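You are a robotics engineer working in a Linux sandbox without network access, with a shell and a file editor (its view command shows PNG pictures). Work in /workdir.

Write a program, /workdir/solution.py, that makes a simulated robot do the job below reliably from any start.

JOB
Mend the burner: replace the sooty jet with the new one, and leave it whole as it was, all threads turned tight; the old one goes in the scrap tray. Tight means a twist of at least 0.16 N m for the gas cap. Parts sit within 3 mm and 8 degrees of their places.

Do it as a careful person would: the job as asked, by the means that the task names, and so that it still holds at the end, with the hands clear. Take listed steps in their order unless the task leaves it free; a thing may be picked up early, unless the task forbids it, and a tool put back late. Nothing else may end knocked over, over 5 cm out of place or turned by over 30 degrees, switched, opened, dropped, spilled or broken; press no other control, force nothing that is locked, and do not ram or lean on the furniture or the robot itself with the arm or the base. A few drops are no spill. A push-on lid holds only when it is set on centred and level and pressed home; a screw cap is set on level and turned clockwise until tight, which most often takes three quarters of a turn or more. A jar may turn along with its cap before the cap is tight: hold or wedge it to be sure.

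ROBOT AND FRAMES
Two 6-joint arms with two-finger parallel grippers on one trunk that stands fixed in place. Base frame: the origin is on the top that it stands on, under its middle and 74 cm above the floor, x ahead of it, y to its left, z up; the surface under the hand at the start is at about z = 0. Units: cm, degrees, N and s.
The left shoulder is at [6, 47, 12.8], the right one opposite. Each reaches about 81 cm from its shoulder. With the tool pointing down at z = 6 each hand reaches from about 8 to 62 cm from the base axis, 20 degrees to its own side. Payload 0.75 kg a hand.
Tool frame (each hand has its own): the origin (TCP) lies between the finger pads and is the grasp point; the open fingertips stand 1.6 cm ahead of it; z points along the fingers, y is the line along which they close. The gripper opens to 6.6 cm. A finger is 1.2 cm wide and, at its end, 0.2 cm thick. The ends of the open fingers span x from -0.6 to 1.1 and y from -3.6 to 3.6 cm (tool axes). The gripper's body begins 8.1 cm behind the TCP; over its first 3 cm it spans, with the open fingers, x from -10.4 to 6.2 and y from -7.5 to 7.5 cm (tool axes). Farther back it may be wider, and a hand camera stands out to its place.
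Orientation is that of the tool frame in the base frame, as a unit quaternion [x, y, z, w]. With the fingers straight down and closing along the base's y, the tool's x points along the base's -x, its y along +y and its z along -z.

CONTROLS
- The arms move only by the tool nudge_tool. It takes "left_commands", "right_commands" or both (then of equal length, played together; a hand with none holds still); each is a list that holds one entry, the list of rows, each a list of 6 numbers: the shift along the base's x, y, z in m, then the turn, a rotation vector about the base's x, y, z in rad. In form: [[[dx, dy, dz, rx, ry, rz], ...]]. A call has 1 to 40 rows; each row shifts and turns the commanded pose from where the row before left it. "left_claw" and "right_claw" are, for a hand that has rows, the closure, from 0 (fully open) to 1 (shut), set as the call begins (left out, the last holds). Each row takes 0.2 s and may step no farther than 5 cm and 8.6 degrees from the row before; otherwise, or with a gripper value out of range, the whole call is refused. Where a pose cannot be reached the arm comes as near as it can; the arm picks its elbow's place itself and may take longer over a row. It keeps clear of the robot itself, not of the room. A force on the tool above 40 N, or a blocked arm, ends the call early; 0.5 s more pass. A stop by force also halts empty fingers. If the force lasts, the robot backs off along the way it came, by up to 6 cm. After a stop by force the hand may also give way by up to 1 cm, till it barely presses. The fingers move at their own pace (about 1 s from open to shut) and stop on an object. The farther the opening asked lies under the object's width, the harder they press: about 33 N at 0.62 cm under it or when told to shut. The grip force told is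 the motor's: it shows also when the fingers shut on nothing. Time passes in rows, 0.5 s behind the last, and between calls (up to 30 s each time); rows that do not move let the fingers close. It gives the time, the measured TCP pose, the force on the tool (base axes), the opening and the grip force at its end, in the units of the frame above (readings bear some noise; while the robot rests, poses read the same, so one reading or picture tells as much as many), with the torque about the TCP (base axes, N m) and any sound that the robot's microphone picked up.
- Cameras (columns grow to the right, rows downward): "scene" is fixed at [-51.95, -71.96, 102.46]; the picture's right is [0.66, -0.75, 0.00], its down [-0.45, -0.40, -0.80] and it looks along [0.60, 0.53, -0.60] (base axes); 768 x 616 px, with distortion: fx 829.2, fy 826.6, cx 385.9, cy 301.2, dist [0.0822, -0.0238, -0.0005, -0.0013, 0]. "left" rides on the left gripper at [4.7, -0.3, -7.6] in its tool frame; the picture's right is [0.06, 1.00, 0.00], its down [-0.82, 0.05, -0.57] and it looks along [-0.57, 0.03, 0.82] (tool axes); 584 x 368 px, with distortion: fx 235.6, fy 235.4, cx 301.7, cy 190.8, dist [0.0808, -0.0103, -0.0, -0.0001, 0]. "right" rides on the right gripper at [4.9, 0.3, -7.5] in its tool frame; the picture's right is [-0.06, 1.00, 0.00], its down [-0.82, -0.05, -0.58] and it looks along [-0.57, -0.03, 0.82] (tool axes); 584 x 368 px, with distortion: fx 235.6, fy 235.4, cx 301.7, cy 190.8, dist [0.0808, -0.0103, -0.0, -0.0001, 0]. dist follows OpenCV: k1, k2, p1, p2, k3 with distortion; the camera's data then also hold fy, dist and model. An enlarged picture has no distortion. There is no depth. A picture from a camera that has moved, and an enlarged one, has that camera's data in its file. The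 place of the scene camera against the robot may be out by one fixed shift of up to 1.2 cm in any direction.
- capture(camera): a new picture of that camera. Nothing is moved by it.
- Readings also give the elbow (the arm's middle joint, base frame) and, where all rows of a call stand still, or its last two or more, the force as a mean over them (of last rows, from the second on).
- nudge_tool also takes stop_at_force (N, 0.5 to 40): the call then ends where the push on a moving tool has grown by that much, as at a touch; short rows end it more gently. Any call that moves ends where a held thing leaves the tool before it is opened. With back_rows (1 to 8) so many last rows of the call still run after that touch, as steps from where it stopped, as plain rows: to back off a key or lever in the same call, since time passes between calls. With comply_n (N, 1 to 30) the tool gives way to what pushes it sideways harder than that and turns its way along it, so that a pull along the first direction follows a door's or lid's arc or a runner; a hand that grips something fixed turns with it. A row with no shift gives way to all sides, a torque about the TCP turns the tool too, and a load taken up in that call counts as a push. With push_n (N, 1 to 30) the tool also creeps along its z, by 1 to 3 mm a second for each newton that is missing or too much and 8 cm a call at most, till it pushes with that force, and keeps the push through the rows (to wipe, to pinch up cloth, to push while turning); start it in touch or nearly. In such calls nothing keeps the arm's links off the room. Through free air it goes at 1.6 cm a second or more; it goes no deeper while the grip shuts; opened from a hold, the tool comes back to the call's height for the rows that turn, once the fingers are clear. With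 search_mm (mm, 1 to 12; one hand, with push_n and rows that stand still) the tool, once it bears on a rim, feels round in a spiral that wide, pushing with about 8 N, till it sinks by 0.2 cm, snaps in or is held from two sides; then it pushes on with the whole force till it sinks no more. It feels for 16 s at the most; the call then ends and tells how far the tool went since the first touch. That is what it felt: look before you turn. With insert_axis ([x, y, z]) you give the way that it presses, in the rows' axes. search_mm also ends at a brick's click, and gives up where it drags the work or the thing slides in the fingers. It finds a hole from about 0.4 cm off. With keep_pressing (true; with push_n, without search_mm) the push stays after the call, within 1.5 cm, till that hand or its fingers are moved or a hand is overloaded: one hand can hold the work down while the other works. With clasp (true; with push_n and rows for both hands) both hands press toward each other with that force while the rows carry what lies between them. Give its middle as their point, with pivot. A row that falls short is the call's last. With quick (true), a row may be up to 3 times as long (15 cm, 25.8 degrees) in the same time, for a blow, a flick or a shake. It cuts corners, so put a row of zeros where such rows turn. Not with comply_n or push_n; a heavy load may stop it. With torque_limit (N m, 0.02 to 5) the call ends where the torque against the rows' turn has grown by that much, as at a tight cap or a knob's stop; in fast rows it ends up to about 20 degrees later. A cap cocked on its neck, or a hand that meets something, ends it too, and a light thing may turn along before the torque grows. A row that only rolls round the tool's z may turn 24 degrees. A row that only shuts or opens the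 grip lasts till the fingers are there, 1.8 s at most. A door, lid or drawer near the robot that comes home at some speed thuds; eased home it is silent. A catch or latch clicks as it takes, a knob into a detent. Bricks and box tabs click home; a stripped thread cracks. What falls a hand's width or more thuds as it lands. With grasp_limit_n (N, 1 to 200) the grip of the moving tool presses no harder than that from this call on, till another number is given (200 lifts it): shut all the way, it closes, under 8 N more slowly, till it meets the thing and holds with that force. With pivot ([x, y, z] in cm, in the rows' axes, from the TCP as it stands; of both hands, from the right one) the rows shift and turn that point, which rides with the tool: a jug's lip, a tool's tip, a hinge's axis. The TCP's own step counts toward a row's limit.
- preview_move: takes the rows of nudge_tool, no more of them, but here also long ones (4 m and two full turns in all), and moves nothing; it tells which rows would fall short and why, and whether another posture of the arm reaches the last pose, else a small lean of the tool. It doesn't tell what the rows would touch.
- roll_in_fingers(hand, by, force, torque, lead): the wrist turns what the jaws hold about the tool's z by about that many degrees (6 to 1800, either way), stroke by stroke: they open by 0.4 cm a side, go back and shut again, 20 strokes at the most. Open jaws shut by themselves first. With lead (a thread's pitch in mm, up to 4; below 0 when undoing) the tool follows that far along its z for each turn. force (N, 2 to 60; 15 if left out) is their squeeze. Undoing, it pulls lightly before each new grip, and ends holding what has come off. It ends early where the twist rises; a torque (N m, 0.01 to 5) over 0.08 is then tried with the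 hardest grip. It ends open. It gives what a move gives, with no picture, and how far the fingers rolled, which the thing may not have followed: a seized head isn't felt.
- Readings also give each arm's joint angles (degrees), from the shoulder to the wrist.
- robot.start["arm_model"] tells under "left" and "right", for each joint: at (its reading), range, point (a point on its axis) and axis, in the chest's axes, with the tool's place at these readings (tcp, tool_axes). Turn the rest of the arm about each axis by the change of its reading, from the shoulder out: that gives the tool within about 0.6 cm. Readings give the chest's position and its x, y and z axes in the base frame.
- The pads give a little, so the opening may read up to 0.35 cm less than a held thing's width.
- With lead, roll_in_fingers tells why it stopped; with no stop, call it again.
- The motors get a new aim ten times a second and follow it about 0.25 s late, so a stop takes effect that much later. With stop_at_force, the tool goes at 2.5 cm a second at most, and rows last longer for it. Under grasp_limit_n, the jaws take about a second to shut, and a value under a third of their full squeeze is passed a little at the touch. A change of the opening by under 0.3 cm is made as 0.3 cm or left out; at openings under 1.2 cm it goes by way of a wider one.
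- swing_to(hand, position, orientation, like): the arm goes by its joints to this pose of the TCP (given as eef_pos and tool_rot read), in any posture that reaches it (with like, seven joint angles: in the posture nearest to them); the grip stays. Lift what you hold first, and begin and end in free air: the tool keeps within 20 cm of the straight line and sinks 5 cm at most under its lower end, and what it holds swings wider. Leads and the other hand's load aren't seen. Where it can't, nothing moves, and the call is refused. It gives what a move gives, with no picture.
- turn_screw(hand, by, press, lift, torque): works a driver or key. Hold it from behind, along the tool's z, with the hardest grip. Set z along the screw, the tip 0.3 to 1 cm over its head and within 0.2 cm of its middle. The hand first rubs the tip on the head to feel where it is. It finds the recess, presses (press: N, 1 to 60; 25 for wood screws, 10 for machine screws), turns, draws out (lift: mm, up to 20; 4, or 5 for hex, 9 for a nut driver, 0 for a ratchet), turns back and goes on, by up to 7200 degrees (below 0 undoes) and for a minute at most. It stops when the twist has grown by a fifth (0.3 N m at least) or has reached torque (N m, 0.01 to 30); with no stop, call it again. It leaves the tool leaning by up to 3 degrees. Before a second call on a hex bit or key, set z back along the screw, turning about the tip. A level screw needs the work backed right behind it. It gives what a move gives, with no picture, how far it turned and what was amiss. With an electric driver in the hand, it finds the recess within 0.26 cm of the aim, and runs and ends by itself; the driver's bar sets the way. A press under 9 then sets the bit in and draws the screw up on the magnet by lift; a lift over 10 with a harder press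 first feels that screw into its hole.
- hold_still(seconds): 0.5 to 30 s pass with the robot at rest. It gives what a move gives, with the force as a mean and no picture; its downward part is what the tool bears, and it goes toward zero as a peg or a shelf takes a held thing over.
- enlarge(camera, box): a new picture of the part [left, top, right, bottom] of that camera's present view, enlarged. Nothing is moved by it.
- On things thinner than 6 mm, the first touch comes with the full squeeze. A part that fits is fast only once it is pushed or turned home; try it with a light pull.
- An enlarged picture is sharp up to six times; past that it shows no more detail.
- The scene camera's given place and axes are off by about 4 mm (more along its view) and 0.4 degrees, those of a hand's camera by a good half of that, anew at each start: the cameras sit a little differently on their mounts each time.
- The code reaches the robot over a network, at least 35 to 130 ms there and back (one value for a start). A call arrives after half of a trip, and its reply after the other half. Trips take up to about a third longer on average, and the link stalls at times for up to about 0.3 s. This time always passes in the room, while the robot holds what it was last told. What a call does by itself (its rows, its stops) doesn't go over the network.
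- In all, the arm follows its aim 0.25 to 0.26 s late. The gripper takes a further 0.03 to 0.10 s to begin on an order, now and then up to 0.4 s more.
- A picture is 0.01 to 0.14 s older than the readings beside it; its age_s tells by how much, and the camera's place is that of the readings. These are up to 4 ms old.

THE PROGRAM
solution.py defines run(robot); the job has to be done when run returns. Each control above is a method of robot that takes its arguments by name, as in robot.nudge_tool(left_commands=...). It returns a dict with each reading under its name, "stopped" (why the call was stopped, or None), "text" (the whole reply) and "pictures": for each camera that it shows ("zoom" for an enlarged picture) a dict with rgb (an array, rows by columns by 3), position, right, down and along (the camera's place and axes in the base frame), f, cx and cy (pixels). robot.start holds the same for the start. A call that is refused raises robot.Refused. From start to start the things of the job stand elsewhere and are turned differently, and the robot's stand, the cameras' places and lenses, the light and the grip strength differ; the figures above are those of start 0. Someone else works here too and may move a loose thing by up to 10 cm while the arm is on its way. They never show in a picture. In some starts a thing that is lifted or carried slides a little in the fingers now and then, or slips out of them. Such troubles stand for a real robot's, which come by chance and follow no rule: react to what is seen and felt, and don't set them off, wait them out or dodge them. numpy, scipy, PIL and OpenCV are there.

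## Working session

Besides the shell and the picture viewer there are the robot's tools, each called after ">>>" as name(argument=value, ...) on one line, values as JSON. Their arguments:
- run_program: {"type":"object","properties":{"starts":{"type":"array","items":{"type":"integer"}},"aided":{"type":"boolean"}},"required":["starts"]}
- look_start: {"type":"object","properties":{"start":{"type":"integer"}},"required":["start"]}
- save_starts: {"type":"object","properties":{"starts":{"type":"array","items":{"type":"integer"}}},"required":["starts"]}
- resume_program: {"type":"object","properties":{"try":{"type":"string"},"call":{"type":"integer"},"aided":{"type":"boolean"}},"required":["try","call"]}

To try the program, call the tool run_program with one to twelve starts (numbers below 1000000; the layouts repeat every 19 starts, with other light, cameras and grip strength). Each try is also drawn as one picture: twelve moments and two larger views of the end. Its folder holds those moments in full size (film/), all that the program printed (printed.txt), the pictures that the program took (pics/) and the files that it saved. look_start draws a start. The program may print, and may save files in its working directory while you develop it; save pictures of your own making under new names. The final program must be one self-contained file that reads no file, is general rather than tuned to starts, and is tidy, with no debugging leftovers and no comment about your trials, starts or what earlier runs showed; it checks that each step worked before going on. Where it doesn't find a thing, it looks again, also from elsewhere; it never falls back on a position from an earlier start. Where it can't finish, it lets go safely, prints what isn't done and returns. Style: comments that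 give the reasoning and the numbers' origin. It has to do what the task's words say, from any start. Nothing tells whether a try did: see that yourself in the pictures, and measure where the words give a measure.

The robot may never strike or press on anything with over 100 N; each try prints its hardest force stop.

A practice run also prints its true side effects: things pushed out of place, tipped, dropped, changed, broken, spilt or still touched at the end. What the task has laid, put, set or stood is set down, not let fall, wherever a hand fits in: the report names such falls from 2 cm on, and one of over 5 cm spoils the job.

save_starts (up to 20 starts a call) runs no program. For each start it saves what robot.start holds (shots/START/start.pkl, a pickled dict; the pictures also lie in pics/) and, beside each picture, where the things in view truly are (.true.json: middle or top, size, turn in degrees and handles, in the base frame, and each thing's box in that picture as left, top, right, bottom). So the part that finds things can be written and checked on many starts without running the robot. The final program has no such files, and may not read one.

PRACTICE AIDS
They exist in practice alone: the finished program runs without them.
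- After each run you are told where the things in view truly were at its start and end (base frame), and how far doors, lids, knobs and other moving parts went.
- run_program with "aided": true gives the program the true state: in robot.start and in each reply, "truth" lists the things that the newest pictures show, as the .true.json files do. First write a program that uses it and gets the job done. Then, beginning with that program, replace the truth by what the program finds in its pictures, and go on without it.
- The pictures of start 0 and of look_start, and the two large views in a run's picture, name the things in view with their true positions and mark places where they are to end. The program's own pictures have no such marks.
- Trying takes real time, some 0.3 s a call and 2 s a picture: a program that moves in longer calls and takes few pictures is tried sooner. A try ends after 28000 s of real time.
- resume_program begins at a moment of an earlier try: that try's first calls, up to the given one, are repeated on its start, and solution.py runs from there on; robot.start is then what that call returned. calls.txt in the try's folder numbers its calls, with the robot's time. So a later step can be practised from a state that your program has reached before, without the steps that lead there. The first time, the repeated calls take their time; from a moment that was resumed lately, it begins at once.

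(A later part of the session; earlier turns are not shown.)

```bash
cd /workdir; cat src/50_see.py src/60_plan.py
```

```text
# ------------------------------------------------------------------------------------------------
# The bench: what is where, and how to find out.
# ------------------------------------------------------------------------------------------------
SEEN = 0.62     # a fit counts if this share of the outline is found; true ones reach 0.7 to 1
DOWN = np.diag([-1.0, 1, -1])       # the tool's axes with the fingers straight down


class Thing:
    def __init__(self, name, pieces, material, height, radius, blob):
        """Its middle is at that height and it fits in that radius round it. From above it shows as
        a patch of the material, blob cm wide."""
        self.name, self.pieces, self.material = name, pieces, material
        self.pivot, self.radius, self.blob = height * Z, radius, blob
        self.pose = None

    @property
    def middle(self):
        return apply(self.pose, self.pivot)

    def guesses(self, spot, sure):
        """Poses (with their spreads) in which it may rest at a spot, in groups to be tried one after
        another. sure is how well the camera's pose is known, in cm."""
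        return [[(pose((*spot[:2], 0), turn(Z, yaw)), (3, 3, sure), (2 * sure, 2 * sure, 10)) for yaw in yaws]
                for yaws in ([0], range(15, 360, 15))]


class Part(Thing):
    def __init__(self, name, pieces, material, length, width, grip, shoulder, rest, lean=0.0):
        """It is gripped across that width at the height grip, with the fingers clear of the height
        shoulder. Lying, its middle rests that high and its axis rises by lean degrees."""
        super().__init__(name, pieces, material, length / 2, length / 2 + 0.7, (length + width) / 2)
        self.length, self.width, self.grip, self.shoulder = length, width, grip, shoulder
        self.rest, self.lean = rest, lean
        self.hexagonal = any(isinstance(piece, Hull) for piece in pieces)
        self.place = None       # the Place that it was last seen at

    def lying(self, spot, towards):
        """Its pose lying at a spot with its top end towards a heading; its y axis points up."""
        axes = turn(Z, towards) @ turn(Y, 90 - self.lean) @ turn(Z, 90)
        return pose(spot + self.rest * Z - axes @ self.pivot, axes)

    def guesses(self, spot, sure):
        lying = [(self.lying(spot, towards), (1, 0.15 + sure, 1), (5, 20, 10)) for towards in range(0, 360, 20)]
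        standing = [(pose(spot + z * Z, turn(X, over)), (1, 1, 0.1 + sure), (2, 2, 30))
                    for z, over in ((0, 0), (self.length, 180))]
        return [lying + standing]

    def spins(self, T):
        """The pose T at the spins that look different."""
        return spun([T], (0, 20, 40) if self.hexagonal else (0,))[0]


class Bench:
    # What stands fixed round the work: the trunk, the arms' feet, and the walls behind and beside.
    FIXED = [Cone("iron", 0, 45, 5.5), box("iron", 62, 70, -90, 90, 0, 90), box("iron", -50, 70, -90, -72, 0, 90)] + [
        Cone("iron", 0, top, r, at=(6, y)) for y in (47, -47) for top, r in ((2.5, 11), (12, 7.5))]
    # Spots that cover the bench between them, to be looked at when the scene camera gives no hint.
    SURVEY = [np.array([x, y, 0.0]) for x, y in ((22, -34), (24, -14), (38, -18), (10, -14), (38, -42),
                                                 (25, 4), (24, 28), (38, 14), (10, 16), (38, 40))]

    def __init__(self, robot):
        self.robot = robot
        self.arms = [Arm(robot, side) for side in ("left", "right")]
        self.burner = Thing("burner", BURNER, "red", 8.0, 10.0, 9.0)
        self.rack = Thing("rack", RACK, "wood", RACK_TOP, 8.5, 6.0)
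        self.tray = Thing("scrap tray", TRAY, "red", 1.5, 8.5, 10.0)
        self.leaflet = Thing("leaflet", LEAFLET, "paper", 13.0, 25.0, 30.0)
        self.cap = Part("gas cap", CAP, "brass", 6.07, 3.24, 2.7, 1.5, 1.62)
        self.filter = Part("gas filter", FILTER, "copper", FILTER_LENGTH, 1.57, 1.45, SPIGOT, 0.785)
        self.old_jet = Part("sooty jet", OLD_JET, "soot", JET_LENGTH, 1.6, 4.35, JET_HEAD, 0.62, 8.6)
        self.new_jet = Part("new jet", NEW_JET, "brass", JET_LENGTH, 1.6, 4.35, JET_HEAD, 0.62, 8.6)
        self.things = [self.burner, self.rack, self.tray, self.leaflet,
                       self.cap, self.filter, self.old_jet, self.new_jet]
        self.sure = 1.5         # cm by which a hand camera's pose may be off
        self.active = None

    def scene(self, *without):
        return [(thing.pieces, thing.pose) for thing in self.things if thing.pose is not None and thing not in without]

    def obstacles(self, *without):
        """The scene, with stand-ins for the tall things and the rack as long as they are not found."""
        unknown = [piece for thing, piece in ((self.leaflet, box("iron", 38, 70, -45, 35, 0, 27)),
                                              (self.cap, box("iron", 5, 50, -45, 45, 0, 6.5)),
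                                              (self.burner, box("iron", 15, 38, -25, 15, 0, 19)),
                                              (self.rack, box("iron", 12, 45, -60, 50, 0, 4.5))) if thing.pose is None]
        return self.scene(*without) + [(self.FIXED + unknown, np.eye(4))]

    def others(self, arm, *without):
        """What may hide a thing from this arm's camera, or lie behind it."""
        return self.scene(*without) + ([(fingers(arm.opening), arm.tool)] if arm else [])

    def park(self, arm):
        arm.travel(arm.chain.solve(pose((30, arm.chain.shoulder[1], 32), DOWN)), self.obstacles(arm.load))

    def travel(self, arm, q):
        """One arm works at a time, and the other waits outside its reach."""
        if self.active not in (None, arm):
            self.park(self.active)
        self.active = arm
        arm.chain.set_errors(arm.errors)        # an anchor holds for one place only
        arm.travel(q, self.obstacles(arm.load))

    def views(self, arm, point, distance, elevations):
        """Postures in which the camera has a free view of a point, clear above the fingertips."""
        tools = []
        for elevation in elevations:
            for azimuth in range(0, 360, 20):
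                for spin in (0, 90, 180, 270):
                    sight = turn(Z, azimuth) @ turn(Y, 90 + elevation)
                    axes = sight @ turn(Z, spin) @ turn(Y, 20)
                    eye = point - distance * sight[:, 2]
                    tools.append(pose(eye - axes @ arm.mount[:3, 3], axes))
        q = arm.chain.solve(np.array(tools))
        q = q[arm.chain.slack(q) > 8]
        q = q[gaps(*arm.chain.balls(q, arm.balls()), self.obstacles(arm.load)).min(-1) > 3]
        eyes = (arm.chain.forward(q) @ arm.mount)[:, :3, 3] if len(q) else np.zeros((0, 3))
        hidden = cast(self.scene(arm.load), point, eyes - point)[0]
        return q[(hidden > 1) | (hidden < 1e-6)]

    def face(self, point, distance, arms=None, choices=((65, 80), (35, 50))):
        """Points a camera at a point, with little travel, and gives its arm; None if no arm can. The
        choices are groups of elevations, the best first. The nearer arm is asked first, with some
        favour for the one at work."""
        arms = arms or sorted(self.arms, key=lambda arm: abs(point[1] - arm.chain.shoulder[1]) - 20 * (arm is self.active))
        for elevations in choices:
            for arm in arms:
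                q = self.views(arm, np.asarray(point, float), distance, elevations)
                if len(q):
                    self.travel(arm, q[np.argmin(np.linalg.norm(q - arm.q, axis=1) + np.abs(q[:, 3]) / 2)])
                    return arm
        return None

    def look(self, arm, picture, thing, guesses, reach, level=False, tries=2, support=SEEN, weight=0):
        """Fits a thing in a picture, and notes its pose if the fit has that support and weight."""
        found = best_fit([picture], thing.pieces, thing.pivot, guesses, self.others(arm, thing), reach, level, tries)
        seen = found.support >= support and found.weight >= weight
        if seen:
            thing.pose = found.pose
        return seen

    def patches(self, arm, picture, thing):
        """The spots at which a picture shows a patch like this thing, the best first. They lie on
        the bench, or on the flat top of what stands there."""
        cell = 0.4
        x, y = np.meshgrid(np.arange(-4, 60, cell), np.arange(-62, 62, cell), indexing="ij")
        grid = np.dstack([x, y, 0 * x])
        for flat, top in ((self.burner, FOOT_TOP), (self.tray, TRAY_FLOOR), (self.rack, RACK_TOP)):
            if flat.pose is not None:
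                grid[flat.pieces[0].gap(apply(inv(flat.pose), grid + 0.2 * Z)) < 0, 2] = top
        points = grid + 0.8 * Z
        like = sample(picture, likeness(picture, thing.material)[0], points)
        # Leave out what known things hide; the tray may have been moved.
        known = self.others(arm, thing, self.tray) + [(self.FIXED, np.eye(4))]
        some = like > 0.05
        like[some] *= cast(known, picture.eye, points[some] - picture.eye)[0] > 1
        inner, outer = (cv2.GaussianBlur(like, (0, 0), k * thing.blob / cell) for k in (0.25, 0.75))
        score = inner - 1.3 * outer
        peaks = (score >= cv2.dilate(score, np.ones((11, 11)))) & (score > 0.06)
        return grid[peaks][np.argsort(-score[peaks])]

    def spot(self, arm, thing, around):
        """Looks for a thing within 20 cm of a spot: from where the arm is, and then closely at each patch.
        Chance likenesses have weights of up to 16, a part in plain view has 30 to 80."""
        reach = thing.blob / 2
        spots = self.patches(arm, arm.picture(), thing)
        for spot in spots[np.linalg.norm(spots - around, axis=1) < 20][:3]:
            groups = thing.guesses(spot, self.sure)
            middle = apply(groups[0][0][0], thing.pivot)
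            if isinstance(thing, Part):
                arm = self.face(middle, 14 + 2 * thing.radius) or arm
            zoom = arm.picture(middle, thing.radius + reach)
            if any(self.look(arm, zoom, thing, guesses, reach, True, tries=min(len(guesses), 10) + 1, weight=20)
                   for guesses in groups):
                return True
        return False

    def scene_picture(self):
        return Picture(self.robot.capture(camera="scene")["pictures"]["scene"])

    def seek(self, thing):
        """Finds a thing on the bench: where it last was, where the scene camera shows something
        like it, or anywhere."""
        last = [] if thing.pose is None else [thing.middle * (1, 1, 0)]
        thing.pose = None
        for distance in (32, 40, 24):
            for spot in (*last, *self.patches(None, self.scene_picture(), thing)[:3], *self.SURVEY):
                arm = self.face(spot, distance + thing.radius)
                if arm and self.spot(arm, thing, spot):
                    return
        raise Failed(f"the {thing.name} is not to be found")

    def find_leaflet(self, pictures):
        """Tries many poses for the leaflet: its face must look like paper, and what borders it not."""
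        def on_face(y, up):
            y, up = np.meshgrid(y, up)
            return np.stack([-9.65 * (1 - np.maximum(up, 0)) + 26.5 * np.minimum(up, 0), y,
                             26.5 * np.maximum(up, 0)], -1).reshape(-1, 3)

        across, rising = np.linspace(-19.5, 19.5, 10), np.linspace(0.05, 0.93, 5)
        inside, outside = on_face(across, rising), np.vstack([on_face(across, [-0.06, 1.07]), on_face([-23, 23], rising)])
        maps = [np.subtract(paper, table + wood) for paper, table, wood in
                (likeness(p, "paper", "table", "wood") for p in pictures)]
        rng, best = np.random.default_rng(0), np.array([55.0, 0, 0])
        for spread in (1, 0.25, 0.08):
            tries = best + spread * rng.uniform(-1, 1, (2500, 3)) * (18, 40, 35)
            axes, origins = euler("Z", tries[:, 2:]).swapaxes(1, 2), tries[:, None] * (1, 1, 0)
            score = sum(sign * sample(p, image, points @ axes + origins).mean(1)
                        for p, image in zip(pictures, maps) for sign, points in ((1, inside), (-1, outside)))
            best = tries[np.argmax(score)]
        if score.max() > 0.6:
            self.leaflet.pose = pose((*best[:2], 0), turn(Z, best[2]))

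    def sight_burner(self, arm):
        """Adds a view of the whole burner to the arm's sightings, and calibrates anew."""
        whole, pivot = BURNER + [piece.raised(CAP_SEATED) for piece in CAP], 9 * Z
        reach = 2.5 / (1 + len(arm.sightings))
        picture = arm.picture(apply(self.burner.pose, pivot), 10.5 + reach)
        found = best_fit([picture], whole, pivot, [(self.burner.pose, 1.5, 3)],
                         self.others(arm, self.burner, self.cap), reach)
        if found.support > 0.72:
            arm.sightings.append((arm.q, inv(arm.tool) @ found.pose))
            calibrate(self.arms, self.burner)
            self.cap.pose = shifted(self.burner.pose, CAP_SEATED * Z)

    def learn(self, arm):
        """Looks at the bolted burner with the wrist bent in different ways, to learn the arm's errors."""
        tried = [np.zeros(6)]
        for elevations in ((60, 70), (45, 60), (25, 35), (45, 60), (25, 45), (35, 70), (50, 60)):
            if len(arm.sightings) == 4:
                return
            q = self.views(arm, self.burner.middle, 27, elevations)
            if len(q):
                novelty = np.min([np.linalg.norm((q - p)[:, 3:], axis=1) for p in tried], axis=0)
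                tried.append(q[np.argmax(np.minimum(novelty, 110) - 0.4 * np.linalg.norm(q - arm.q, axis=1))])
                self.travel(arm, tried[-1])
                self.sight_burner(arm)
        if len(arm.sightings) < 2:
            raise Failed(f"the {arm.side} camera does not make out the burner")

    def anchor(self, arm, picture, thing):
        """Fits a bolted thing, and shifts the arm's model by what is still amiss in this posture."""
        pivot = Z * (NECK_TOP if thing is self.burner else RACK_TOP)
        found = best_fit([picture], thing.pieces, pivot, [(thing.pose, 0.12, 0.2)], self.others(arm, thing), 0.4)
        if found.support > SEEN:
            D = thing.pose @ inv(found.pose)
            arm.chain.foot, picture.camera = D @ arm.chain.foot, D @ picture.camera
            if arm.load:
                arm.load.pose = arm.tool @ arm.hold

    def survey(self):
        """Finds everything, and learns each arm's errors, before anything is touched."""
        for arm in self.arms:
            self.park(arm)
        overviews = [self.scene_picture()]
        self.seek(self.burner)
        self.cap.pose = shifted(self.burner.pose, CAP_SEATED * Z)
        for arm in sorted(self.arms, key=lambda arm: arm is not self.active):
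            side = np.sign(arm.chain.shoulder[1])
            # The fingertips show best against the bare bench.
            spots = (self.burner.middle + (x, side * y, -8) for x in (0, 10, -8) for y in (18, 10, 40))
            if not any(self.face(spot, 40, [arm]) and arm.find_fingers(self.scene()) for spot in spots):
                raise Failed(f"the {arm.side} camera does not make out its fingers")
            self.learn(arm)
            self.travel(arm, arm.chain.solve(pose((26, 20 * side, 34), DOWN)))
            overviews.append(arm.picture())
        self.find_leaflet(overviews)
        self.sure = 0.15
        for thing in sorted((self.tray, self.rack, self.new_jet), key=lambda thing: thing is self.tray):
            self.seek(thing)


# ------------------------------------------------------------------------------------------------
# Choosing grasps. The fingers always close across a part's axis. The slant of a grasp is the angle
# from the tool's z to the part's lower end, positive towards the tool's x.
# ------------------------------------------------------------------------------------------------
SLANTS = (0, -15, 15, -30, 30, -45, 45, -60, -70, -80, -90, -105, -120, -135, 80, 105, 130)
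ALL_ROUND = range(0, 360, 15)
# How far the fingertips reach past the grasp point, how much wider than the part they open, and the
# cost. The later ones are for a part that lies against something.
GRIPS = ((0.7, 1.8, 0.0), (0.5, 1.4, 0.7), (0.45, 0.8, 2.0), (0.25, 0.65, 4.0))
STAND_OFF = 4.5


class Place:
    """Where a part may be put: a table of poses (a row for each spot, a column for each spin) in
    the frame of a host thing or of the bench. depth is how far the part is then in or over its host."""

    def __init__(self, host, table, depth=0.0, costs=0.0):
        self.host, self.table, self.depth = host, table, depth
        self.costs = np.zeros(len(table)) + costs

    @property
    def poses(self):
        return self.host.pose @ self.table if self.host else self.table

    def nearest(self, point):
        poses = self.poses[:, 0]
        return poses[np.argmin(np.linalg.norm(poses[:, :3, 3] - point, axis=1))]


def hold_for(part, slant, bite):
    """The part's pose in the tool's frame, with the fingertips' corners 2.5 mm clear of its shoulder."""
    axes, pad = turn(Y, slant + 180), np.array([0.15, 0, 1.6 - bite])
    overhang = max((pad - corner) @ axes[:, 2] for corner in ((-0.6, 0, 1.6), (1.0, 0, 1.6)))
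    return pose(pad - max(part.grip, part.shoulder + 0.25 + overhang) * axes[:, 2], axes)


class Planner(Bench):
    def rate(self, arm, part, poses, hold, opening, depth):
        """The cost of taking or leaving a part at each of some poses with a hold; inf where it can't be."""
        tools = poses @ inv(hold)
        lean = np.degrees(np.arccos(np.clip(-tools[..., 2, 2], -1, 1)))
        lying = np.abs(poses[..., 2, 2]) < 0.7
        # A standing part is best seen, with its hole, when the camera is on the hand's upper side.
        cost = np.where(lying, (lean / 25) ** 2, (lean / 70) ** 2 + (2 * np.minimum(tools[..., 2, 0], 0)) ** 2)
        ok = lean < np.where(lying, 60, 100)
        if ok.any():
            T = tools[ok]
            q = arm.chain.solve(np.stack([T, backed(T, 2), backed(T, STAND_OFF), shifted(T, (depth + 3) * Z)], 1))
            slack = arm.chain.slack(q).min(1)
            cost[ok] += np.maximum(25 - slack, 0) / 10 + np.abs(q[:, 0, 3:]) @ (0.004, 0.002, 0.003)
            reached = (slack > 6) & (np.ptp(q, axis=1).max(1) < 45)
            ok[ok], q = reached, q[reached]
        if ok.any():
            hand = np.vstack([hand_balls(opening), hand_balls(part.width)[:5], hand_balls(part.width)[13:18]])
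            centres, radii = arm.chain.balls(q, hand)
            gap = gaps(centres, radii, self.obstacles(part)).min(1)
            cost[ok] += 4 * np.maximum(1 - gap / np.minimum(0.2 + 0.6 * radii, 2), 0).max(1) ** 2
            ok[ok] = gap.min(1) > -0.12
        return np.where(ok, cost, np.inf)

    def rate_place(self, part, place, slants):
        """The least costs of a place by arm, slant and spot."""
        bite, spread, _ = GRIPS[0]
        return place.costs + np.array([[
            self.rate(arm, part, place.poses, hold_for(part, slant, bite), part.width + spread, place.depth).min(1)
            for slant in slants] for arm in self.arms])

    def free_spots(self, part):
        """Spots of the bare bench, and their costs: the more room and the less way, the better."""
        grid = np.array([(x, y, 3.0) for x in range(10, 47, 6) for y in range(-42, 43, 6)])
        room = np.min([piece.gap(apply(inv(T), grid)) for pieces, T in self.obstacles(part) for piece in pieces], 0)
        costs = (np.maximum(14 - room, 0) / 4) ** 2 + np.linalg.norm(grid - part.middle, axis=1) / 30
        return grid[room > 6] * (1, 1, 0), costs[room > 6]

    def standing_room(self, part):
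        spots, costs = self.free_spots(part)
        return Place(None, spun([pose(spot) for spot in spots], range(0, 360, 60)), costs=costs)

    def lying_room(self, part, spots=None, host=None):
        """A part is laid down 3 mm above its rest, which keeps the fingertips off the floor."""
        spots, costs = self.free_spots(part) if spots is None else (spots, np.zeros(len(spots)))
        towards = range(0, 360, 45)
        poses = [part.lying(spot + 0.3 * Z, degrees) for spot in spots for degrees in towards]
        return Place(host, spun(poses, (90, -90)), costs=np.repeat(costs, len(towards)))

    def choose_grasp(self, part, place):
        """The arm, its tool's pose and its opening for taking a part, and where to put the part: in
        the place if one grasp serves for both, else at a spot from which a second grasp does."""
        depth = part.place.depth if part.place else 0.0
        standing = abs(part.pose[2, 2]) > 0.7
        poses = spun([part.pose if standing else respun(part.pose, Z)], ALL_ROUND)[0]
        on_corners = np.sin(np.radians(3 * np.array(ALL_ROUND))) ** 2 * (part.hexagonal and standing)
        takes = np.array([[[
            self.rate(arm, part, poses, hold_for(part, slant, bite), part.width + spread, depth) + cost + on_corners
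            for bite, spread, cost in GRIPS] for slant in SLANTS] for arm in self.arms])
        takes += 0.3 * np.array([arm is not self.active for arm in self.arms])[:, None, None, None]
        take, leave = takes.min((2, 3)), self.rate_place(part, place, SLANTS).min(2)
        total = take + leave
        if total.min() > 16:
            room = self.lying_room(part)
            between_them = self.rate_place(part, room, SLANTS)
            detour = take[..., None] + between_them + (between_them + leave[..., None]).min((0, 1))
            if detour.min() + 2 < total.min():
                best = np.unravel_index(np.argmin(detour), detour.shape)[2]
                total, place = detour[..., best], Place(None, room.table[[best]])
        if np.isinf(total.min()):
            raise Failed(f"no grasp takes the {part.name} from where it is to where it should go")
        a, s = np.unravel_index(np.argmin(total), total.shape)
        g, k = np.unravel_index(np.argmin(takes[a, s]), takes.shape[2:])
        bite, spread, _ = GRIPS[g]
        return self.arms[a], poses[k] @ inv(hold_for(part, SLANTS[s], bite)), part.width + spread, place

    def choose_setting(self, arm, place):
        """The tool's pose that puts the held part in a place, near the present one; None if none does."""
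        part, hold = arm.load, respun(arm.hold, Y)
        cost = self.rate(arm, part, place.poses, hold, part.width + 1.2, place.depth) + place.costs[:, None]
        tools = place.poses @ inv(hold)
        cost += np.minimum(np.linalg.norm(arm.chain.solve(tools) - arm.q, axis=-1) / 20, 1)
        return None if np.isinf(cost.min()) else tools[np.unravel_index(np.argmin(cost), cost.shape)]
```

```bash
cd /workdir; cat src/70_job.py src/80_cap.py src/90_run.py
```

```text
# ------------------------------------------------------------------------------------------------
# Handling the parts.
# ------------------------------------------------------------------------------------------------
def upright(host, height, depth, spots=((0, 0),)):
    return Place(host, spun([pose((*spot, height)) for spot in spots], ALL_ROUND), depth)


def followed(T, before, after, part):
    """The tool's pose T, moved as a part's axis has moved; the part's spin is left out."""
    old, new = apply(before, part.grip * Z), apply(after, part.grip * Z)
    return shifted(turned(T, rotvec(swing(before[:3, 2], after[:3, 2])), old), new - old)


def alike(T, other, cm, degrees):
    d = difference(T, other)
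    return np.linalg.norm(d[:3]) < cm and np.linalg.norm(d[3:]) < degrees


class Handler(Planner):
    def sight_host(self, arm, place, point):
        """Fits what holds a place, round a point of it. False if that had to be sought anew."""
        host = place.host if place else None
        if host is self.tray:
            picture = arm.picture(host.middle, host.radius + 2)
            if not self.look(arm, picture, host, [(host.pose, (1, 1, 0.15), (0.3, 0.3, 8))], 2.0, True):
                self.seek(host)
                return False
        elif isinstance(host, Part):
            self.locate(arm, host)
        elif host:
            self.anchor(arm, arm.picture(point, 7.0), host)
        return True

    def locate(self, arm, part):
        """Fits a part close to where it should be, from where the arm is."""
        place, T = part.place, part.pose
        if place and place.depth:
            self.sight_host(arm, place, part.middle)
            guesses, reach = [(T, 0.15, (1, 1, 20)) for T in part.spins(T)], 0.7
        elif abs(T[2, 2]) > 0.7:
            guesses, reach = [(turned(T, over * T[:3, 0], part.middle), (1, 1, 0.15), (1, 1, 20)) for over in (0, np.pi)], 1.5
        else:
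            guesses, reach = [(turned(respun(T, Z), np.radians(yaw) * Z, part.middle), (1, 0.2, 1), (4, 10, 10))
                              for yaw in (0, -15, 15, 180)], 1.5
        picture = arm.picture(part.middle, part.radius + reach)
        return self.look(arm, picture, part, guesses, reach, reach > 1, tries=4)

    def inspect(self, part):
        """Fits a part from the side, where it shows if it stands proud of its seat."""
        for elevations in ((20, 30), (40, 50), (60, 70)):
            arm = self.face(part.middle, 20, choices=[elevations])
            if arm and self.locate(arm, part):
                return True
        return False

    def sight_load(self, arm):
        """Fits the part in the fingers, where it may have slid or swung."""
        part = arm.load
        picture = arm.picture(part.middle, part.radius + 1.0)
        tool, spread = arm.tool, ((0.08, 0.08, 0.4), (2, 2, 20))
        same = [(T, *spread) for T in part.spins(part.pose)]
        moved = [(turned(backed(T, slid), np.radians(swung) * tool[:3, 1], apply(tool, Z)), 0.2, (5, 5, 20))
                 for T, *_ in same for slid in (0, 0.5) for swung in (0, -12, 12, -25, 25)]
        for guesses, reach, support in ((same, 0.3, 0.85), (moved, 0.8, 0.8), (same, 0.3, SEEN)):
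            if self.look(arm, picture, part, guesses, reach, tries=3, support=support):
                arm.hold = inv(tool) @ part.pose
                break

    def sits(self, part, place):
        """Whether a part, as last seen, is in a place."""
        if place.host is self.tray:
            return (np.abs(apply(inv(self.tray.pose), part.middle)) < (4.6, 6.1, 2.0)).all()
        if not place.depth:
            return True
        seat = place.nearest(part.pose[:3, 3])
        return np.linalg.norm(part.middle - apply(seat, part.pivot)) < 0.3 and angle(part.pose[:3, 2], seat[:3, 2]) < 6

    def find_again(self, part, *places):
        """Finds a part that is not where it was thought to be: in one of these places, or on the bench."""
        last = part.pose
        for place in places:
            if place and place.depth:
                part.place, part.pose = place, place.nearest(last[:3, 3])
                if np.linalg.norm(part.pose[:2, 3] - last[:2, 3]) < 3 and self.inspect(part):
                    return
        part.place, part.pose = None, last
        self.seek(part)

    def pick(self, part, goal):
        """Takes a part. Gives the arm that holds it and the place to put it, or None after a miss."""
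        for allowed in (0.3, 0.5, 0.8, 1.2):
            arm, T, opening, place = self.choose_grasp(part, goal)
            self.travel(arm, arm.chain.solve(backed(T, STAND_OFF)))
            arm.jaws(opening)
            before = part.pose
            if not self.locate(arm, part):
                self.find_again(part, part.place)
                continue
            planned, T = T, followed(T, before, part.pose, part)
            if alike(T, planned, allowed, 15 * allowed):
                break
        else:
            return None
        if not (arm.home_in(T, -4 * T[:3, 2], 0.12, tries=3) and arm.shut_on(part)):
            arm.jaws(opening)
            arm.glide(backed(T, STAND_OFF))
            return None
        # The fingers have pushed the part's axis into their middle plane.
        hold = inv(arm.tool) @ part.pose
        flat = pose(apply(hold, part.grip * Z) * (1, 0, 1), swing(hold[:3, 2], hold[:3, 2] * (1, 0, 1)) @ hold[:3, :3])
        arm.load, arm.hold = part, flat @ pose(-part.grip * Z)
        T, height = arm.chain.forward(arm.meant), arm.tool[2, 3]
        arm.glide(shifted(T, 0.9 * Z), cm=0.4)
        depth = part.place.depth if part.place else 0.0
        if part is self.cap and depth and arm.tool[2, 3] < height + 0.35:
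            arm.glide(T)
            self.let_go(arm)
            raise Stuck("the gas cap is still on its thread")
        arm.glide(shifted(T, (depth + 3) * Z))
        return arm, place

    def let_go(self, arm):
        arm.jaws(arm.load.width + GRIPS[0][1])
        arm.glide(backed(arm.chain.forward(arm.meant), STAND_OFF), cm=1.2)

    def insert(self, arm, T, depth):
        """Lowers the held part into or over its host till the tool is at T. False if it stays on the rim."""
        part, seat = arm.load, (T @ arm.hold)[2, 3]
        arm.home_in(shifted(T, (depth + 0.35) * Z), 1.5 * Z, 0.08, arm.hold[:3, 3])
        arm.glide(shifted(T, -0.05 * Z), cm=0.5)

        def short():
            """How far the part stays above its seat; it may only have slid down in the fingers."""
            if part.pose[2, 3] > seat + 0.25:
                self.sight_load(arm)
            return part.pose[2, 3] - seat

        # On its way down the cap may catch on the jet's head and then again on the neck.
        before, left = np.inf, short()
        while 0.25 < left < before - 0.3:
            arm.feel_in()
            before, left = left, short()
        return left <= 0.25

    def put(self, arm, place):
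        """Puts the held part in a place, or else lays it on the bench. True if it is then seen in the place."""
        part, goal = arm.load, place
        for attempt in range(8):
            T = self.choose_setting(arm, place) if attempt < 6 else None
            if T is None:
                place = self.lying_room(part)
                T = self.choose_setting(arm, place)
                if T is None:
                    raise Failed(f"there is no room to put the {part.name} down")
            self.travel(arm, arm.chain.solve(shifted(T, (place.depth + 2.5) * Z)))
            if not self.sight_host(arm, place, (T @ arm.hold)[:3, 3] + place.depth * Z):
                continue
            self.sight_load(arm)
            planned, T = T, self.choose_setting(arm, place)
            if T is None or not alike(T, planned, 1.2, 10):
                continue
            if not place.depth:
                arm.home_in(shifted(T, 0.8 * Z), 1.5 * Z, 0.3)
                arm.glide(T, cm=0.5)
                break
            if self.insert(arm, T, place.depth):
                break
            arm.glide(shifted(T, (place.depth + 4) * Z))
            arm.correct_aim(0.7)
        else:
            raise Failed(f"the {part.name} could not be put down")
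        self.let_go(arm)
        part.place = place
        if place.depth:
            part.pose = respun(place.nearest(part.pose[:3, 3]), part.pose[:3, 1])
        elif abs(part.pose[2, 2]) < 0.7:
            part.pose = shifted(part.pose, -0.3 * Z)
        if not self.locate(arm, part):
            self.find_again(part, place)
        return place is goal and self.sits(part, goal)

    def bring(self, part, goal):
        """Brings a part to a place, whatever slips or is moved on the way."""
        for _ in range(8):
            try:
                held = self.pick(part, goal)
                if held and self.put(*held) and held[1] is goal:
                    return
            except Lost:
                self.find_again(part, part.place, goal)
                if (goal.depth or goal.host is self.tray) and self.sits(part, goal):
                    return
        raise Failed(f"the {part.name} could not be brought to its place")


# ------------------------------------------------------------------------------------------------
# The job. As the leaflet shows, the jet hangs loose in the burner's neck, the filter stands on its
# spigot in the jet's head, and the cap is screwed over both: the cap's is the only thread.
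# ------------------------------------------------------------------------------------------------
class Job(Handler):
    STROKE = 160        # the last joint turns this far to either side; its stops are at 175
    # Twists (N m) as read at the wrist. TIGHT is the 0.16 asked, plus 0.06 for the joint's friction
    # and 0.03 for noise. AMPLY_TIGHT is aimed for; a weak grip slips a little short of it.
    TIGHT, AMPLY_TIGHT = 0.25, 0.42

    def __init__(self, robot):
        super().__init__(robot)
        self.neck = upright(self.burner, NECK_TOP - JET_HEAD, JET_HEAD)
        filter_top = NECK_TOP - JET_HEAD + JET_LENGTH - SPIGOT + FILTER_LENGTH
        self.thread = upright(self.burner, CAP_LOOSE, filter_top - CAP_LOOSE)
        self.old_head, self.new_head = (upright(jet, JET_LENGTH - SPIGOT, SPIGOT) for jet in (self.old_jet, self.new_jet))
        self.shelf = upright(self.rack, RACK_TOP - SPIGOT, SPIGOT, ((0, 5.02), (0, -5.02)))
        self.scrap = self.lying_room(self.old_jet, [TRAY_FLOOR * Z], self.tray)

    def over_cap(self, roll):
        """Sets an open hand round the cap's knurl, upright and centred, so that its last joint alone turns it."""
        cap = self.cap
        arm = min(self.arms, key=lambda arm: np.linalg.norm(arm.chain.shoulder - cap.middle))

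        def grasp():
            q = arm.chain.solve(pose((*self.burner.pose[:2, 3], cap.pose[2, 3] + cap.grip + 0.9), DOWN))
            return arm.chain.forward(np.r_[q[:5], roll])

        self.travel(arm, arm.chain.solve(backed(grasp(), STAND_OFF)))
        arm.jaws(arm.OPEN)
        self.sight_host(arm, self.thread, cap.middle)
        arm.home_in(grasp(), 3 * Z, 0.08)
        return arm

    def leave_cap(self, arm):
        arm.jaws(self.cap.width + 2)
        arm.glide(backed(arm.chain.forward(arm.meant), STAND_OFF), cm=1.2)

    def turn_cap(self, height, force=200, **options):
        """Turns the cap, stroke by stroke, till its rim should be at a height. False if that ends early."""
        cap = self.cap
        sense = np.sign(cap.pose[2, 3] - height)        # clockwise is positive
        sink = sense * PITCH * self.STROKE / 180
        arm = self.over_cap(-sense * self.STROKE)
        free = False
        for stroke in range(int(np.ceil((cap.pose[2, 3] - height) / sink))):
            if stroke:
                arm.jaws(cap.width + 2)
                arm.roll(-2 * sense * self.STROKE)
            # A stop comes half a second late, so the cap meets its seat slowly.
            start, step = arm.q[5], 6 if cap.pose[2, 3] - sink < CAP_SEATED + 0.08 else 22
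            free = arm.shut_on(cap, force) and arm.roll(2 * sense * self.STROKE, sink, step, **options)
            cap.pose[2, 3] = np.clip(cap.pose[2, 3] - PITCH * (arm.q[5] - start) / 360, CAP_SEATED, CAP_LOOSE)
            if not free:
                break
        self.leave_cap(arm)
        return free

    def tighten(self):
        """Turns the seated cap on in steps so small that the soft wrist adds 0.16 N m at most with
        each. True if it has borne the twist asked, as the mean of three readings."""
        arm = self.over_cap(0)
        twists, borne = [0.0, 0.0], 0.0
        if arm.shut_on(self.cap):
            for _ in range(45):
                arm.roll(0.8)
                twists.append(-arm.twist)
                borne = max(borne, np.mean(twists[-3:]))
                if borne > self.TIGHT and twists[-1] > self.AMPLY_TIGHT:
                    break
        self.leave_cap(arm)
        return borne > self.TIGHT

    def take_cap_off(self):
        self.cap.place = self.thread
        for _ in range(6):
            if self.turn_cap(CAP_LOOSE + 0.05):
                try:
                    return self.bring(self.cap, self.standing_room(self.cap))
                except Stuck:
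                    pass
            self.inspect(self.cap)
            self.cap.pose[2, 3] = min(self.cap.pose[2, 3], CAP_LOOSE)
        raise Failed("the gas cap does not come off")

    def take_filter_out(self):
        for part, place in ((self.old_jet, self.neck), (self.filter, self.old_head)):
            part.place, part.pose = place, place.poses[0, 0]
        self.bring(self.filter, self.shelf)

    def install(self, part, place):
        for _ in range(3):
            self.bring(part, place)
            if self.inspect(part) and self.sits(part, place):
                return
        raise Failed(f"the {part.name} does not sit right")

    def put_cap_on(self):
        """The cap is run down with half the grip, which slips at the seat, and is tightened only once
        it is seen to be down. One that binds on the way is taken off and set on anew."""
        for attempt in range(3):
            if attempt:
                self.take_cap_off()
            self.install(self.cap, self.thread)
            for _ in range(4):
                self.turn_cap(CAP_SEATED - 0.25, force=16, torque_limit=0.1)
                if self.inspect(self.cap) and self.cap.pose[2, 3] < CAP_SEATED + 0.15 and self.tighten():
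                    return
        raise Failed("the gas cap does not screw home")

    def check_scrap(self):
        """Someone may have moved the sooty jet since, or the tray with the jet in it."""
        jet = self.old_jet
        inside = inv(self.tray.pose) @ jet.pose
        self.seek(self.tray)
        jet.pose = self.tray.pose @ inside
        if not self.locate(self.active, jet):
            self.find_again(jet)
        if not self.sits(jet, self.scrap):
            self.bring(jet, self.scrap)

    def stand_back(self):
        """Sets down or lets go of what the working hand may still hold, and takes it clear."""
        arm = self.active
        if arm and arm.load:
            self.put(arm, (self.standing_room if arm.load is self.cap else self.lying_room)(arm.load))
        elif arm and np.linalg.norm(arm.tool[:3, 3] - self.cap.middle) < 3:
            self.leave_cap(arm)
        if self.active:
            self.park(self.active)


def run(robot):
    job = Job(robot)
    steps = [
        ("look over the bench", job.survey),
        ("take the gas cap off", job.take_cap_off),
        ("stand the filter in the rack", job.take_filter_out),
        ("lay the sooty jet in the scrap tray", lambda: job.bring(job.old_jet, job.scrap)),
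        ("fit the new jet", lambda: job.install(job.new_jet, job.neck)),
        ("fit the filter", lambda: job.install(job.filter, job.new_head)),
        ("screw the gas cap on tight", job.put_cap_on),
        ("check the scrap tray", job.check_scrap),
    ]
    try:
        while steps:
            steps[0][1]()
            steps.pop(0)
        print("The burner is mended, and the sooty jet lies in the scrap tray.")
    except (Failed, robot.Refused) as trouble:
        print(f"Stopped because {trouble}. Not done: {'; '.join(name for name, _ in steps)}.")
    try:
        job.stand_back()
    except (Failed, robot.Refused) as trouble:
        print(f"The hands are not clear, because {trouble}.")
```

```bash
cd /workdir; cat my/dbg.py my/e7.py my/e8.py my/off.py my/sum.py my/build.sh
```

```text
# ---- development only ----
import pickle, time, traceback, os
np.set_printoptions(precision=2,suppress=True,linewidth=200)
LOG=open('log.txt','w'); NOW=[0.]; NFIT=[0]; NCALL=[0]; BENCH=[None]
def say(*a):
    print(f'{NOW[0]:6.1f} #{NCALL[0]}',*a,file=LOG,flush=True)
def overlay(p,scene,text=''):
    im=(255*(p.rgb[:,:,::-1]/255.)**.75).astype(np.uint8).copy()
    pieces,T=scene[0]; o=Outline(p,pieces,T,scene[1:])
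    if len(o.points):
        px,n=o.place(T); m,_,w=o.match(T,3)
        for a,b,c in zip(px,m,w):
            ok=c>.3 and np.linalg.norm(a-b)<1.5
            cv2.circle(im,tuple((a*16).astype(int)),14,(0,255,255) if ok else (255,0,255),-1,cv2.LINE_AA,4)
    cv2.putText(im,text,(5,16),0,.55,(255,255,255),1)
    return im
def nameof(q): return next((n for n in ('BURNER','CAP','FILTER','OLD_JET','NEW_JET','RACK','TRAY','LEAFLET') if len(globals()[n])==len(q) and all(a.middle is b.middle for a,b in zip(q,globals()[n]))),None)
_best_fit=best_fit
def best_fit(pictures,pieces,pivot,guesses,others,reach,*a,**k):
    t=time.process_time(); f=_best_fit(pictures,pieces,pivot,guesses,others,reach,*a,**k); NFIT[0]+=1
    name=nameof(pieces) or ('fingers' if len(pieces)==4 else 'whole')
    G=guesses[0][0]; d=apply(f.pose,pivot)-apply(G,pivot)
    say(f'  fit{NFIT[0]} {name} sup {f.support:.2f} at',apply(f.pose,pivot),'moved',d,'rot',np.degrees(rotvec(f.pose@inv(G))).round(1),'z',f.pose[:3,2],f'{time.process_time()-t:.1f}s')
    for i,p in enumerate(pictures): cv2.imwrite(f'fit{NFIT[0]:03d}{"abc"[i]}_{name}.jpg',overlay(p,[(pieces,f.pose)]+list(others),f'{NFIT[0]} {name} {f.support:.2f}'),[1,88])
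    pickle.dump(dict(pics=[{k:v for k,v in p.__dict__.items() if k not in('smooth','tint','rgb')}|dict(jpg=cv2.imencode('.png',p.rgb)[1]) for p in pictures],name=name,pivot=pivot,guesses=guesses,others=[(nameof(q) or float(q[0].corners[0,1]*2+.02),T) for q,T in others],held=bool(BENCH[0] and any(a.load and nameof(a.load.pieces)==name for a in BENCH[0].arms)),reach=reach,a=a,k=k,pose=f.pose,support=f.support),open(f'fit{NFIT[0]:03d}.pkl','wb')) if KEEP else None
    return f
KEEP=True
class Spy:
    def __init__(s,robot): s._r=robot; s.start=robot.start; s.Refused=robot.Refused; s.truth={}
    def __getattr__(s,n):
        f=getattr(s._r,n)
        def g(**k):
            r=f(**k); NOW[0]=r.get('time_s',NOW[0]); NCALL[0]+=1; s.last=r
            for t in r.get('truth',[]) or []:
                if 'centre' in t:
                    o=s.truth.get(t['name']); s.truth[t['name']]=t
                    if not o or any(o.get(k)!=t.get(k) for k in('centre','yaw','tilt')): say('    truth',t['name'],t['centre'],t.get('yaw'),t.get('tilt'))
            if n not in('capture','enlarge'):
                h='left' if 'left_commands' in k else 'right' if 'right_commands' in k else (BENCH[0].active.side if BENCH[0] and BENCH[0].active else 'right')
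                o={a:round(b,2) if isinstance(b,float) else b for a,b in k.items() if 'commands' not in a and b!=200}; snd=[l for l in r['text'].split('\n') if 'sound' in l or 'heard' in l or 'felt' in l]; snd+=[l for l in r['text'].split('\n') if 'first touch' in l]
                say('   ',n[:5],h[0],len(k.get(h+'_commands',[[]])[0]),o or '','F',np.array(r[h+'_contact_force']).round(0),'Tz',round(-Rotation.from_quat(r[h+'_tool_rot']).as_matrix()[:,2]@r[h+'_ft_torque'],2),'op',r[h+'_opening'],'STOP '+r['stopped'] if r['stopped'] else '',*snd)
            return r
        return g
def trace(cls,*names):
    for n in names:
        def w(f,n):
            def g(self,*a,**k):
                say('>',n,*[getattr(x,'name',None) or getattr(x,'side','') for x in a if hasattr(x,'name') or hasattr(x,'side')])
                if isinstance(self,Bench): BENCH[0]=self
                return f(self,*a,**k)
            return g
        setattr(cls,n,w(getattr(cls,n),n))
_home=Arm.home_in
def home_in(self,T,back,tol,point=np.zeros(3),tries=5):
    play=self.play; out=[]
    def p(*a,**k):
        r=play(*a,**k); out.append(apply(self.tool,point)-apply(T,point)); return r
    self.play=p
    try: return _home(self,T,back,tol,point,tries)
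    finally: del self.play; say('  home_in',tol,*out,'rot',difference(self.tool,T)[3:].round(1))
Arm.home_in=home_in
trace(Bench,'seek','learn','park'); trace(Handler,'pick','put','insert','find_again'); trace(Job,'turn_cap','over_cap')
_glide=Arm.glide
def glide(self,T,*a,**k):
    r=_glide(self,T,*a,**k); say('  glide miss',difference(self.tool,T)); return r
Arm.glide=glide
_travel=Arm.travel
def travel(self,q,scene):
    _travel(self,q,scene); say('  travel miss',difference(self.tool,self.chain.forward(q)))
Arm.travel=travel
_cg=Planner.choose_grasp
def cg(self,part,place):
    arm,T,op,to=r=_cg(self,part,place); h=inv(T)@part.pose
    say(f'  grasp {arm.side} slant {np.degrees(np.arctan2(-h[0,2],-h[2,2])):.0f} spread {op-part.width:.2f} lean {angle(T[:3,2],-Z):.0f} side {np.degrees(np.arcsin(T[2,1])):.0f}',arm.chain.solve(T).round(),'' if to is place else 'STAGE'); return r
Planner.choose_grasp=cg
def snap(job,tag):
    L=lambda a:None if a is None else np.asarray(a).tolist()
    pl={id(v):k for k,v in job.__dict__.items() if isinstance(v,Place)}
    st=dict(call=NCALL[0],active=job.active and job.active.side,things={t.name:(L(t.pose),pl.get(id(getattr(t,'place',None)))) for t in job.things},
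      arms=[{k:L(getattr(a,k)) for k in('errors','mount','told_mount','q','aim','meant','doubt','way','hold','opening')}|dict(load=a.load and a.load.name) for a in job.arms])
    open(f'snap_{tag}.txt','w').write(repr(st)); say('SNAP',tag)
def restore(robot,st,start):
    keep=robot.start; robot.start=start; job=Job(robot); job.sure=.15; BENCH[0]=job; NCALL[0]=st['call']
    for t in job.things:
        T,p=st['things'][t.name]; t.pose=None if T is None else np.array(T); t.place=p and getattr(job,p)
    for a,d in zip(job.arms,st['arms']):
        for k,v in d.items(): setattr(a,k,np.array(v) if isinstance(v,list) else v)
        a.load=next((t for t in job.things if t.name==d['load']),None); a.chain.set_errors(a.errors)
        if a.side==st['active']: job.active=a
    return job



def _snapper(n):
    f=getattr(Job,n)
    def g(self,*a,**k):
        tag=n+''.join('_'+x.name.replace(' ','') for x in a if hasattr(x,'name'))
        BENCH[0]=self; say('>>',tag)
        try: r=f(self,*a,**k)
        except Failed as e: say('FAILED',tag,repr(e)); raise
        snap(self,tag); return r
    setattr(Job,n,g)
for _n in ('survey','take_cap_off','take_filter_out','install','put_cap_on','check_scrap','bring'): _snapper(_n)
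trace(Job,'inspect','tighten','stand_back')
_run=run
def run(robot):
    L=lambda v:{k:L(x) for k,x in v.items() if k not in('rgb','truth','text')} if isinstance(v,dict) else np.asarray(v).tolist()
    open('snap_start.txt','w').write(repr(L(robot.start)))
    try: _run(Spy(robot))
    except Exception: print(traceback.format_exc()[-500:]); say(traceback.format_exc())


# deliberate drops, one in each bring
DROP=dict(armed=False,rng=None,n=0)
WHICH=range(6)
_bring=Job.bring
def bring(self,part,goal):
    if DROP['rng'] is None: DROP['rng']=np.random.default_rng(int(abs(self.robot.start['left_eef_pos'][0]*1000+self.robot.start['right_eef_pos'][2]*77777)))
    DROP['armed']=DROP['n'] in WHICH; DROP['n']+=1
    return _bring(self,part,goal)
Job.bring=bring
_put=Handler.put
def put(self,arm,place):
    DROP['go']=DROP['armed']; DROP['armed']=False
    return _put(self,arm,place)
Handler.put=put
_send=Arm.send
def send(self,steps,**o):
    if DROP.get('go') and self.load and len(steps)>3:
        DROP['go']=False; k=int(min(DROP['rng'].integers(3,9),len(steps)-1)); _send(self,steps[:k],**o); say('DROP',self.load.name,self.load.middle)
        z=[[[0]*6]*2]; c=f'{self.side}_claw'; m=f'{self.side}_commands'
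        self.robot.nudge_tool(**{m:z,c:float(1-(self.opening+1)/6.6)}); self.robot.nudge_tool(**{m:z,c:1.0})
        self.note(self.robot.hold_still(seconds=.5)); self.forget_aim()
        return _send(self,[np.zeros(6)])
    return _send(self,steps,**o)
Arm.send=send
from dev import *
import dev
class Fake:
    Refused=RuntimeError
def job_at(run,tag):
    start=eval(open(f'/workdir/runs/{run}/snap_start.txt').read()); st=eval(open(f'/workdir/runs/{run}/snap_{tag}.txt').read())
    for k,p in start['pictures'].items(): p['rgb']=np.zeros((368,584,3),np.uint8)
    r=Fake(); r.start=start; job=Job(r); job.sure=.15
    for t in job.things:
        T,p=st['things'][t.name]; t.pose=None if T is None else np.array(T); t.place=p and getattr(job,p)
    for a,d in zip(job.arms,st['arms']):
        for k,v in d.items(): setattr(a,k,np.array(v) if isinstance(v,list) else v)
        a.load=None; a.chain.set_errors(a.errors)
        if a.side==st['active']: job.active=a
    return job
def carry(job,part,goal):
    arm,T,op,place=job.choose_grasp(part,goal); arm.hold=inv(T)@part.pose; arm.load=part; arm.opening=part.width-.1
    depth=part.place.depth if part.place else 0
    arm.q=arm.meant=arm.chain.solve(shifted(T,(depth+3)*Z)); part.pose=arm.tool@arm.hold
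    S=job.choose_setting(arm,place); q=arm.chain.solve(shifted(S,(place.depth+2.5)*Z))
    return arm,q
import sys,re
for run in sys.argv[1:]:
    print('=====',run); L=open(run+'/log.txt').read().split('\n'); after=False; tight=False; tw=[]; caps=[]
    for l in L:
        m=re.search(r'fit\d+ (\w+) sup ([\d.]+)',l); show=False
        if 'SNAP survey' in l: after=True; print(l)
        if m and float(m[2])<.78 and (after or m[1] in('whole','fingers')): show=True; l=l[:l.find(' rot ')]
        if re.search(r'STOP|DROP|FAILED|find_again|STAGE|sound|heard|Trace|Error|hold_',l): show=True; l=re.sub(r'stopped in row|; the commanded pose is now the measured one|\(\w+ hand\)|\'insert_axis.*?\]','',l)
        if after and '> seek' in l: show=True
        if '  grasp ' in l and (float(re.search(r'spread ([\d.]+)',l)[1])<1.7): show=True
        if '> tighten' in l: tight=True; tw=[]
        if tight and re.search(r'nudge . 2  F',l): tw.append(re.search(r'Tz (\S+)',l)[1])
        if tight and 'glide miss' in l: tight=False; print('   tighten Tz',*tw)
        if 'truth gas cap' in l: caps.append(l.split(']')[1].split()[0]+'@'+l.split(']')[0].split()[-1])
        if 'SNAP install_gascap' in l: caps[:]=caps[-1:]
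        if 'SNAP put_cap_on' in l: print('   cap yaw',*caps)
        if show: print(l[:190])
#!/bin/bash
# usage: build.sh [extra files appended]  (no args: the final program)
cd /workdir
if [ $# -eq 0 ]; then cat src/[0-9]*.py > solution.py; else cat src/[0-8]*.py "$@" > solution.py; fi
python3 -m py_compile solution.py && wc -l solution.py
```

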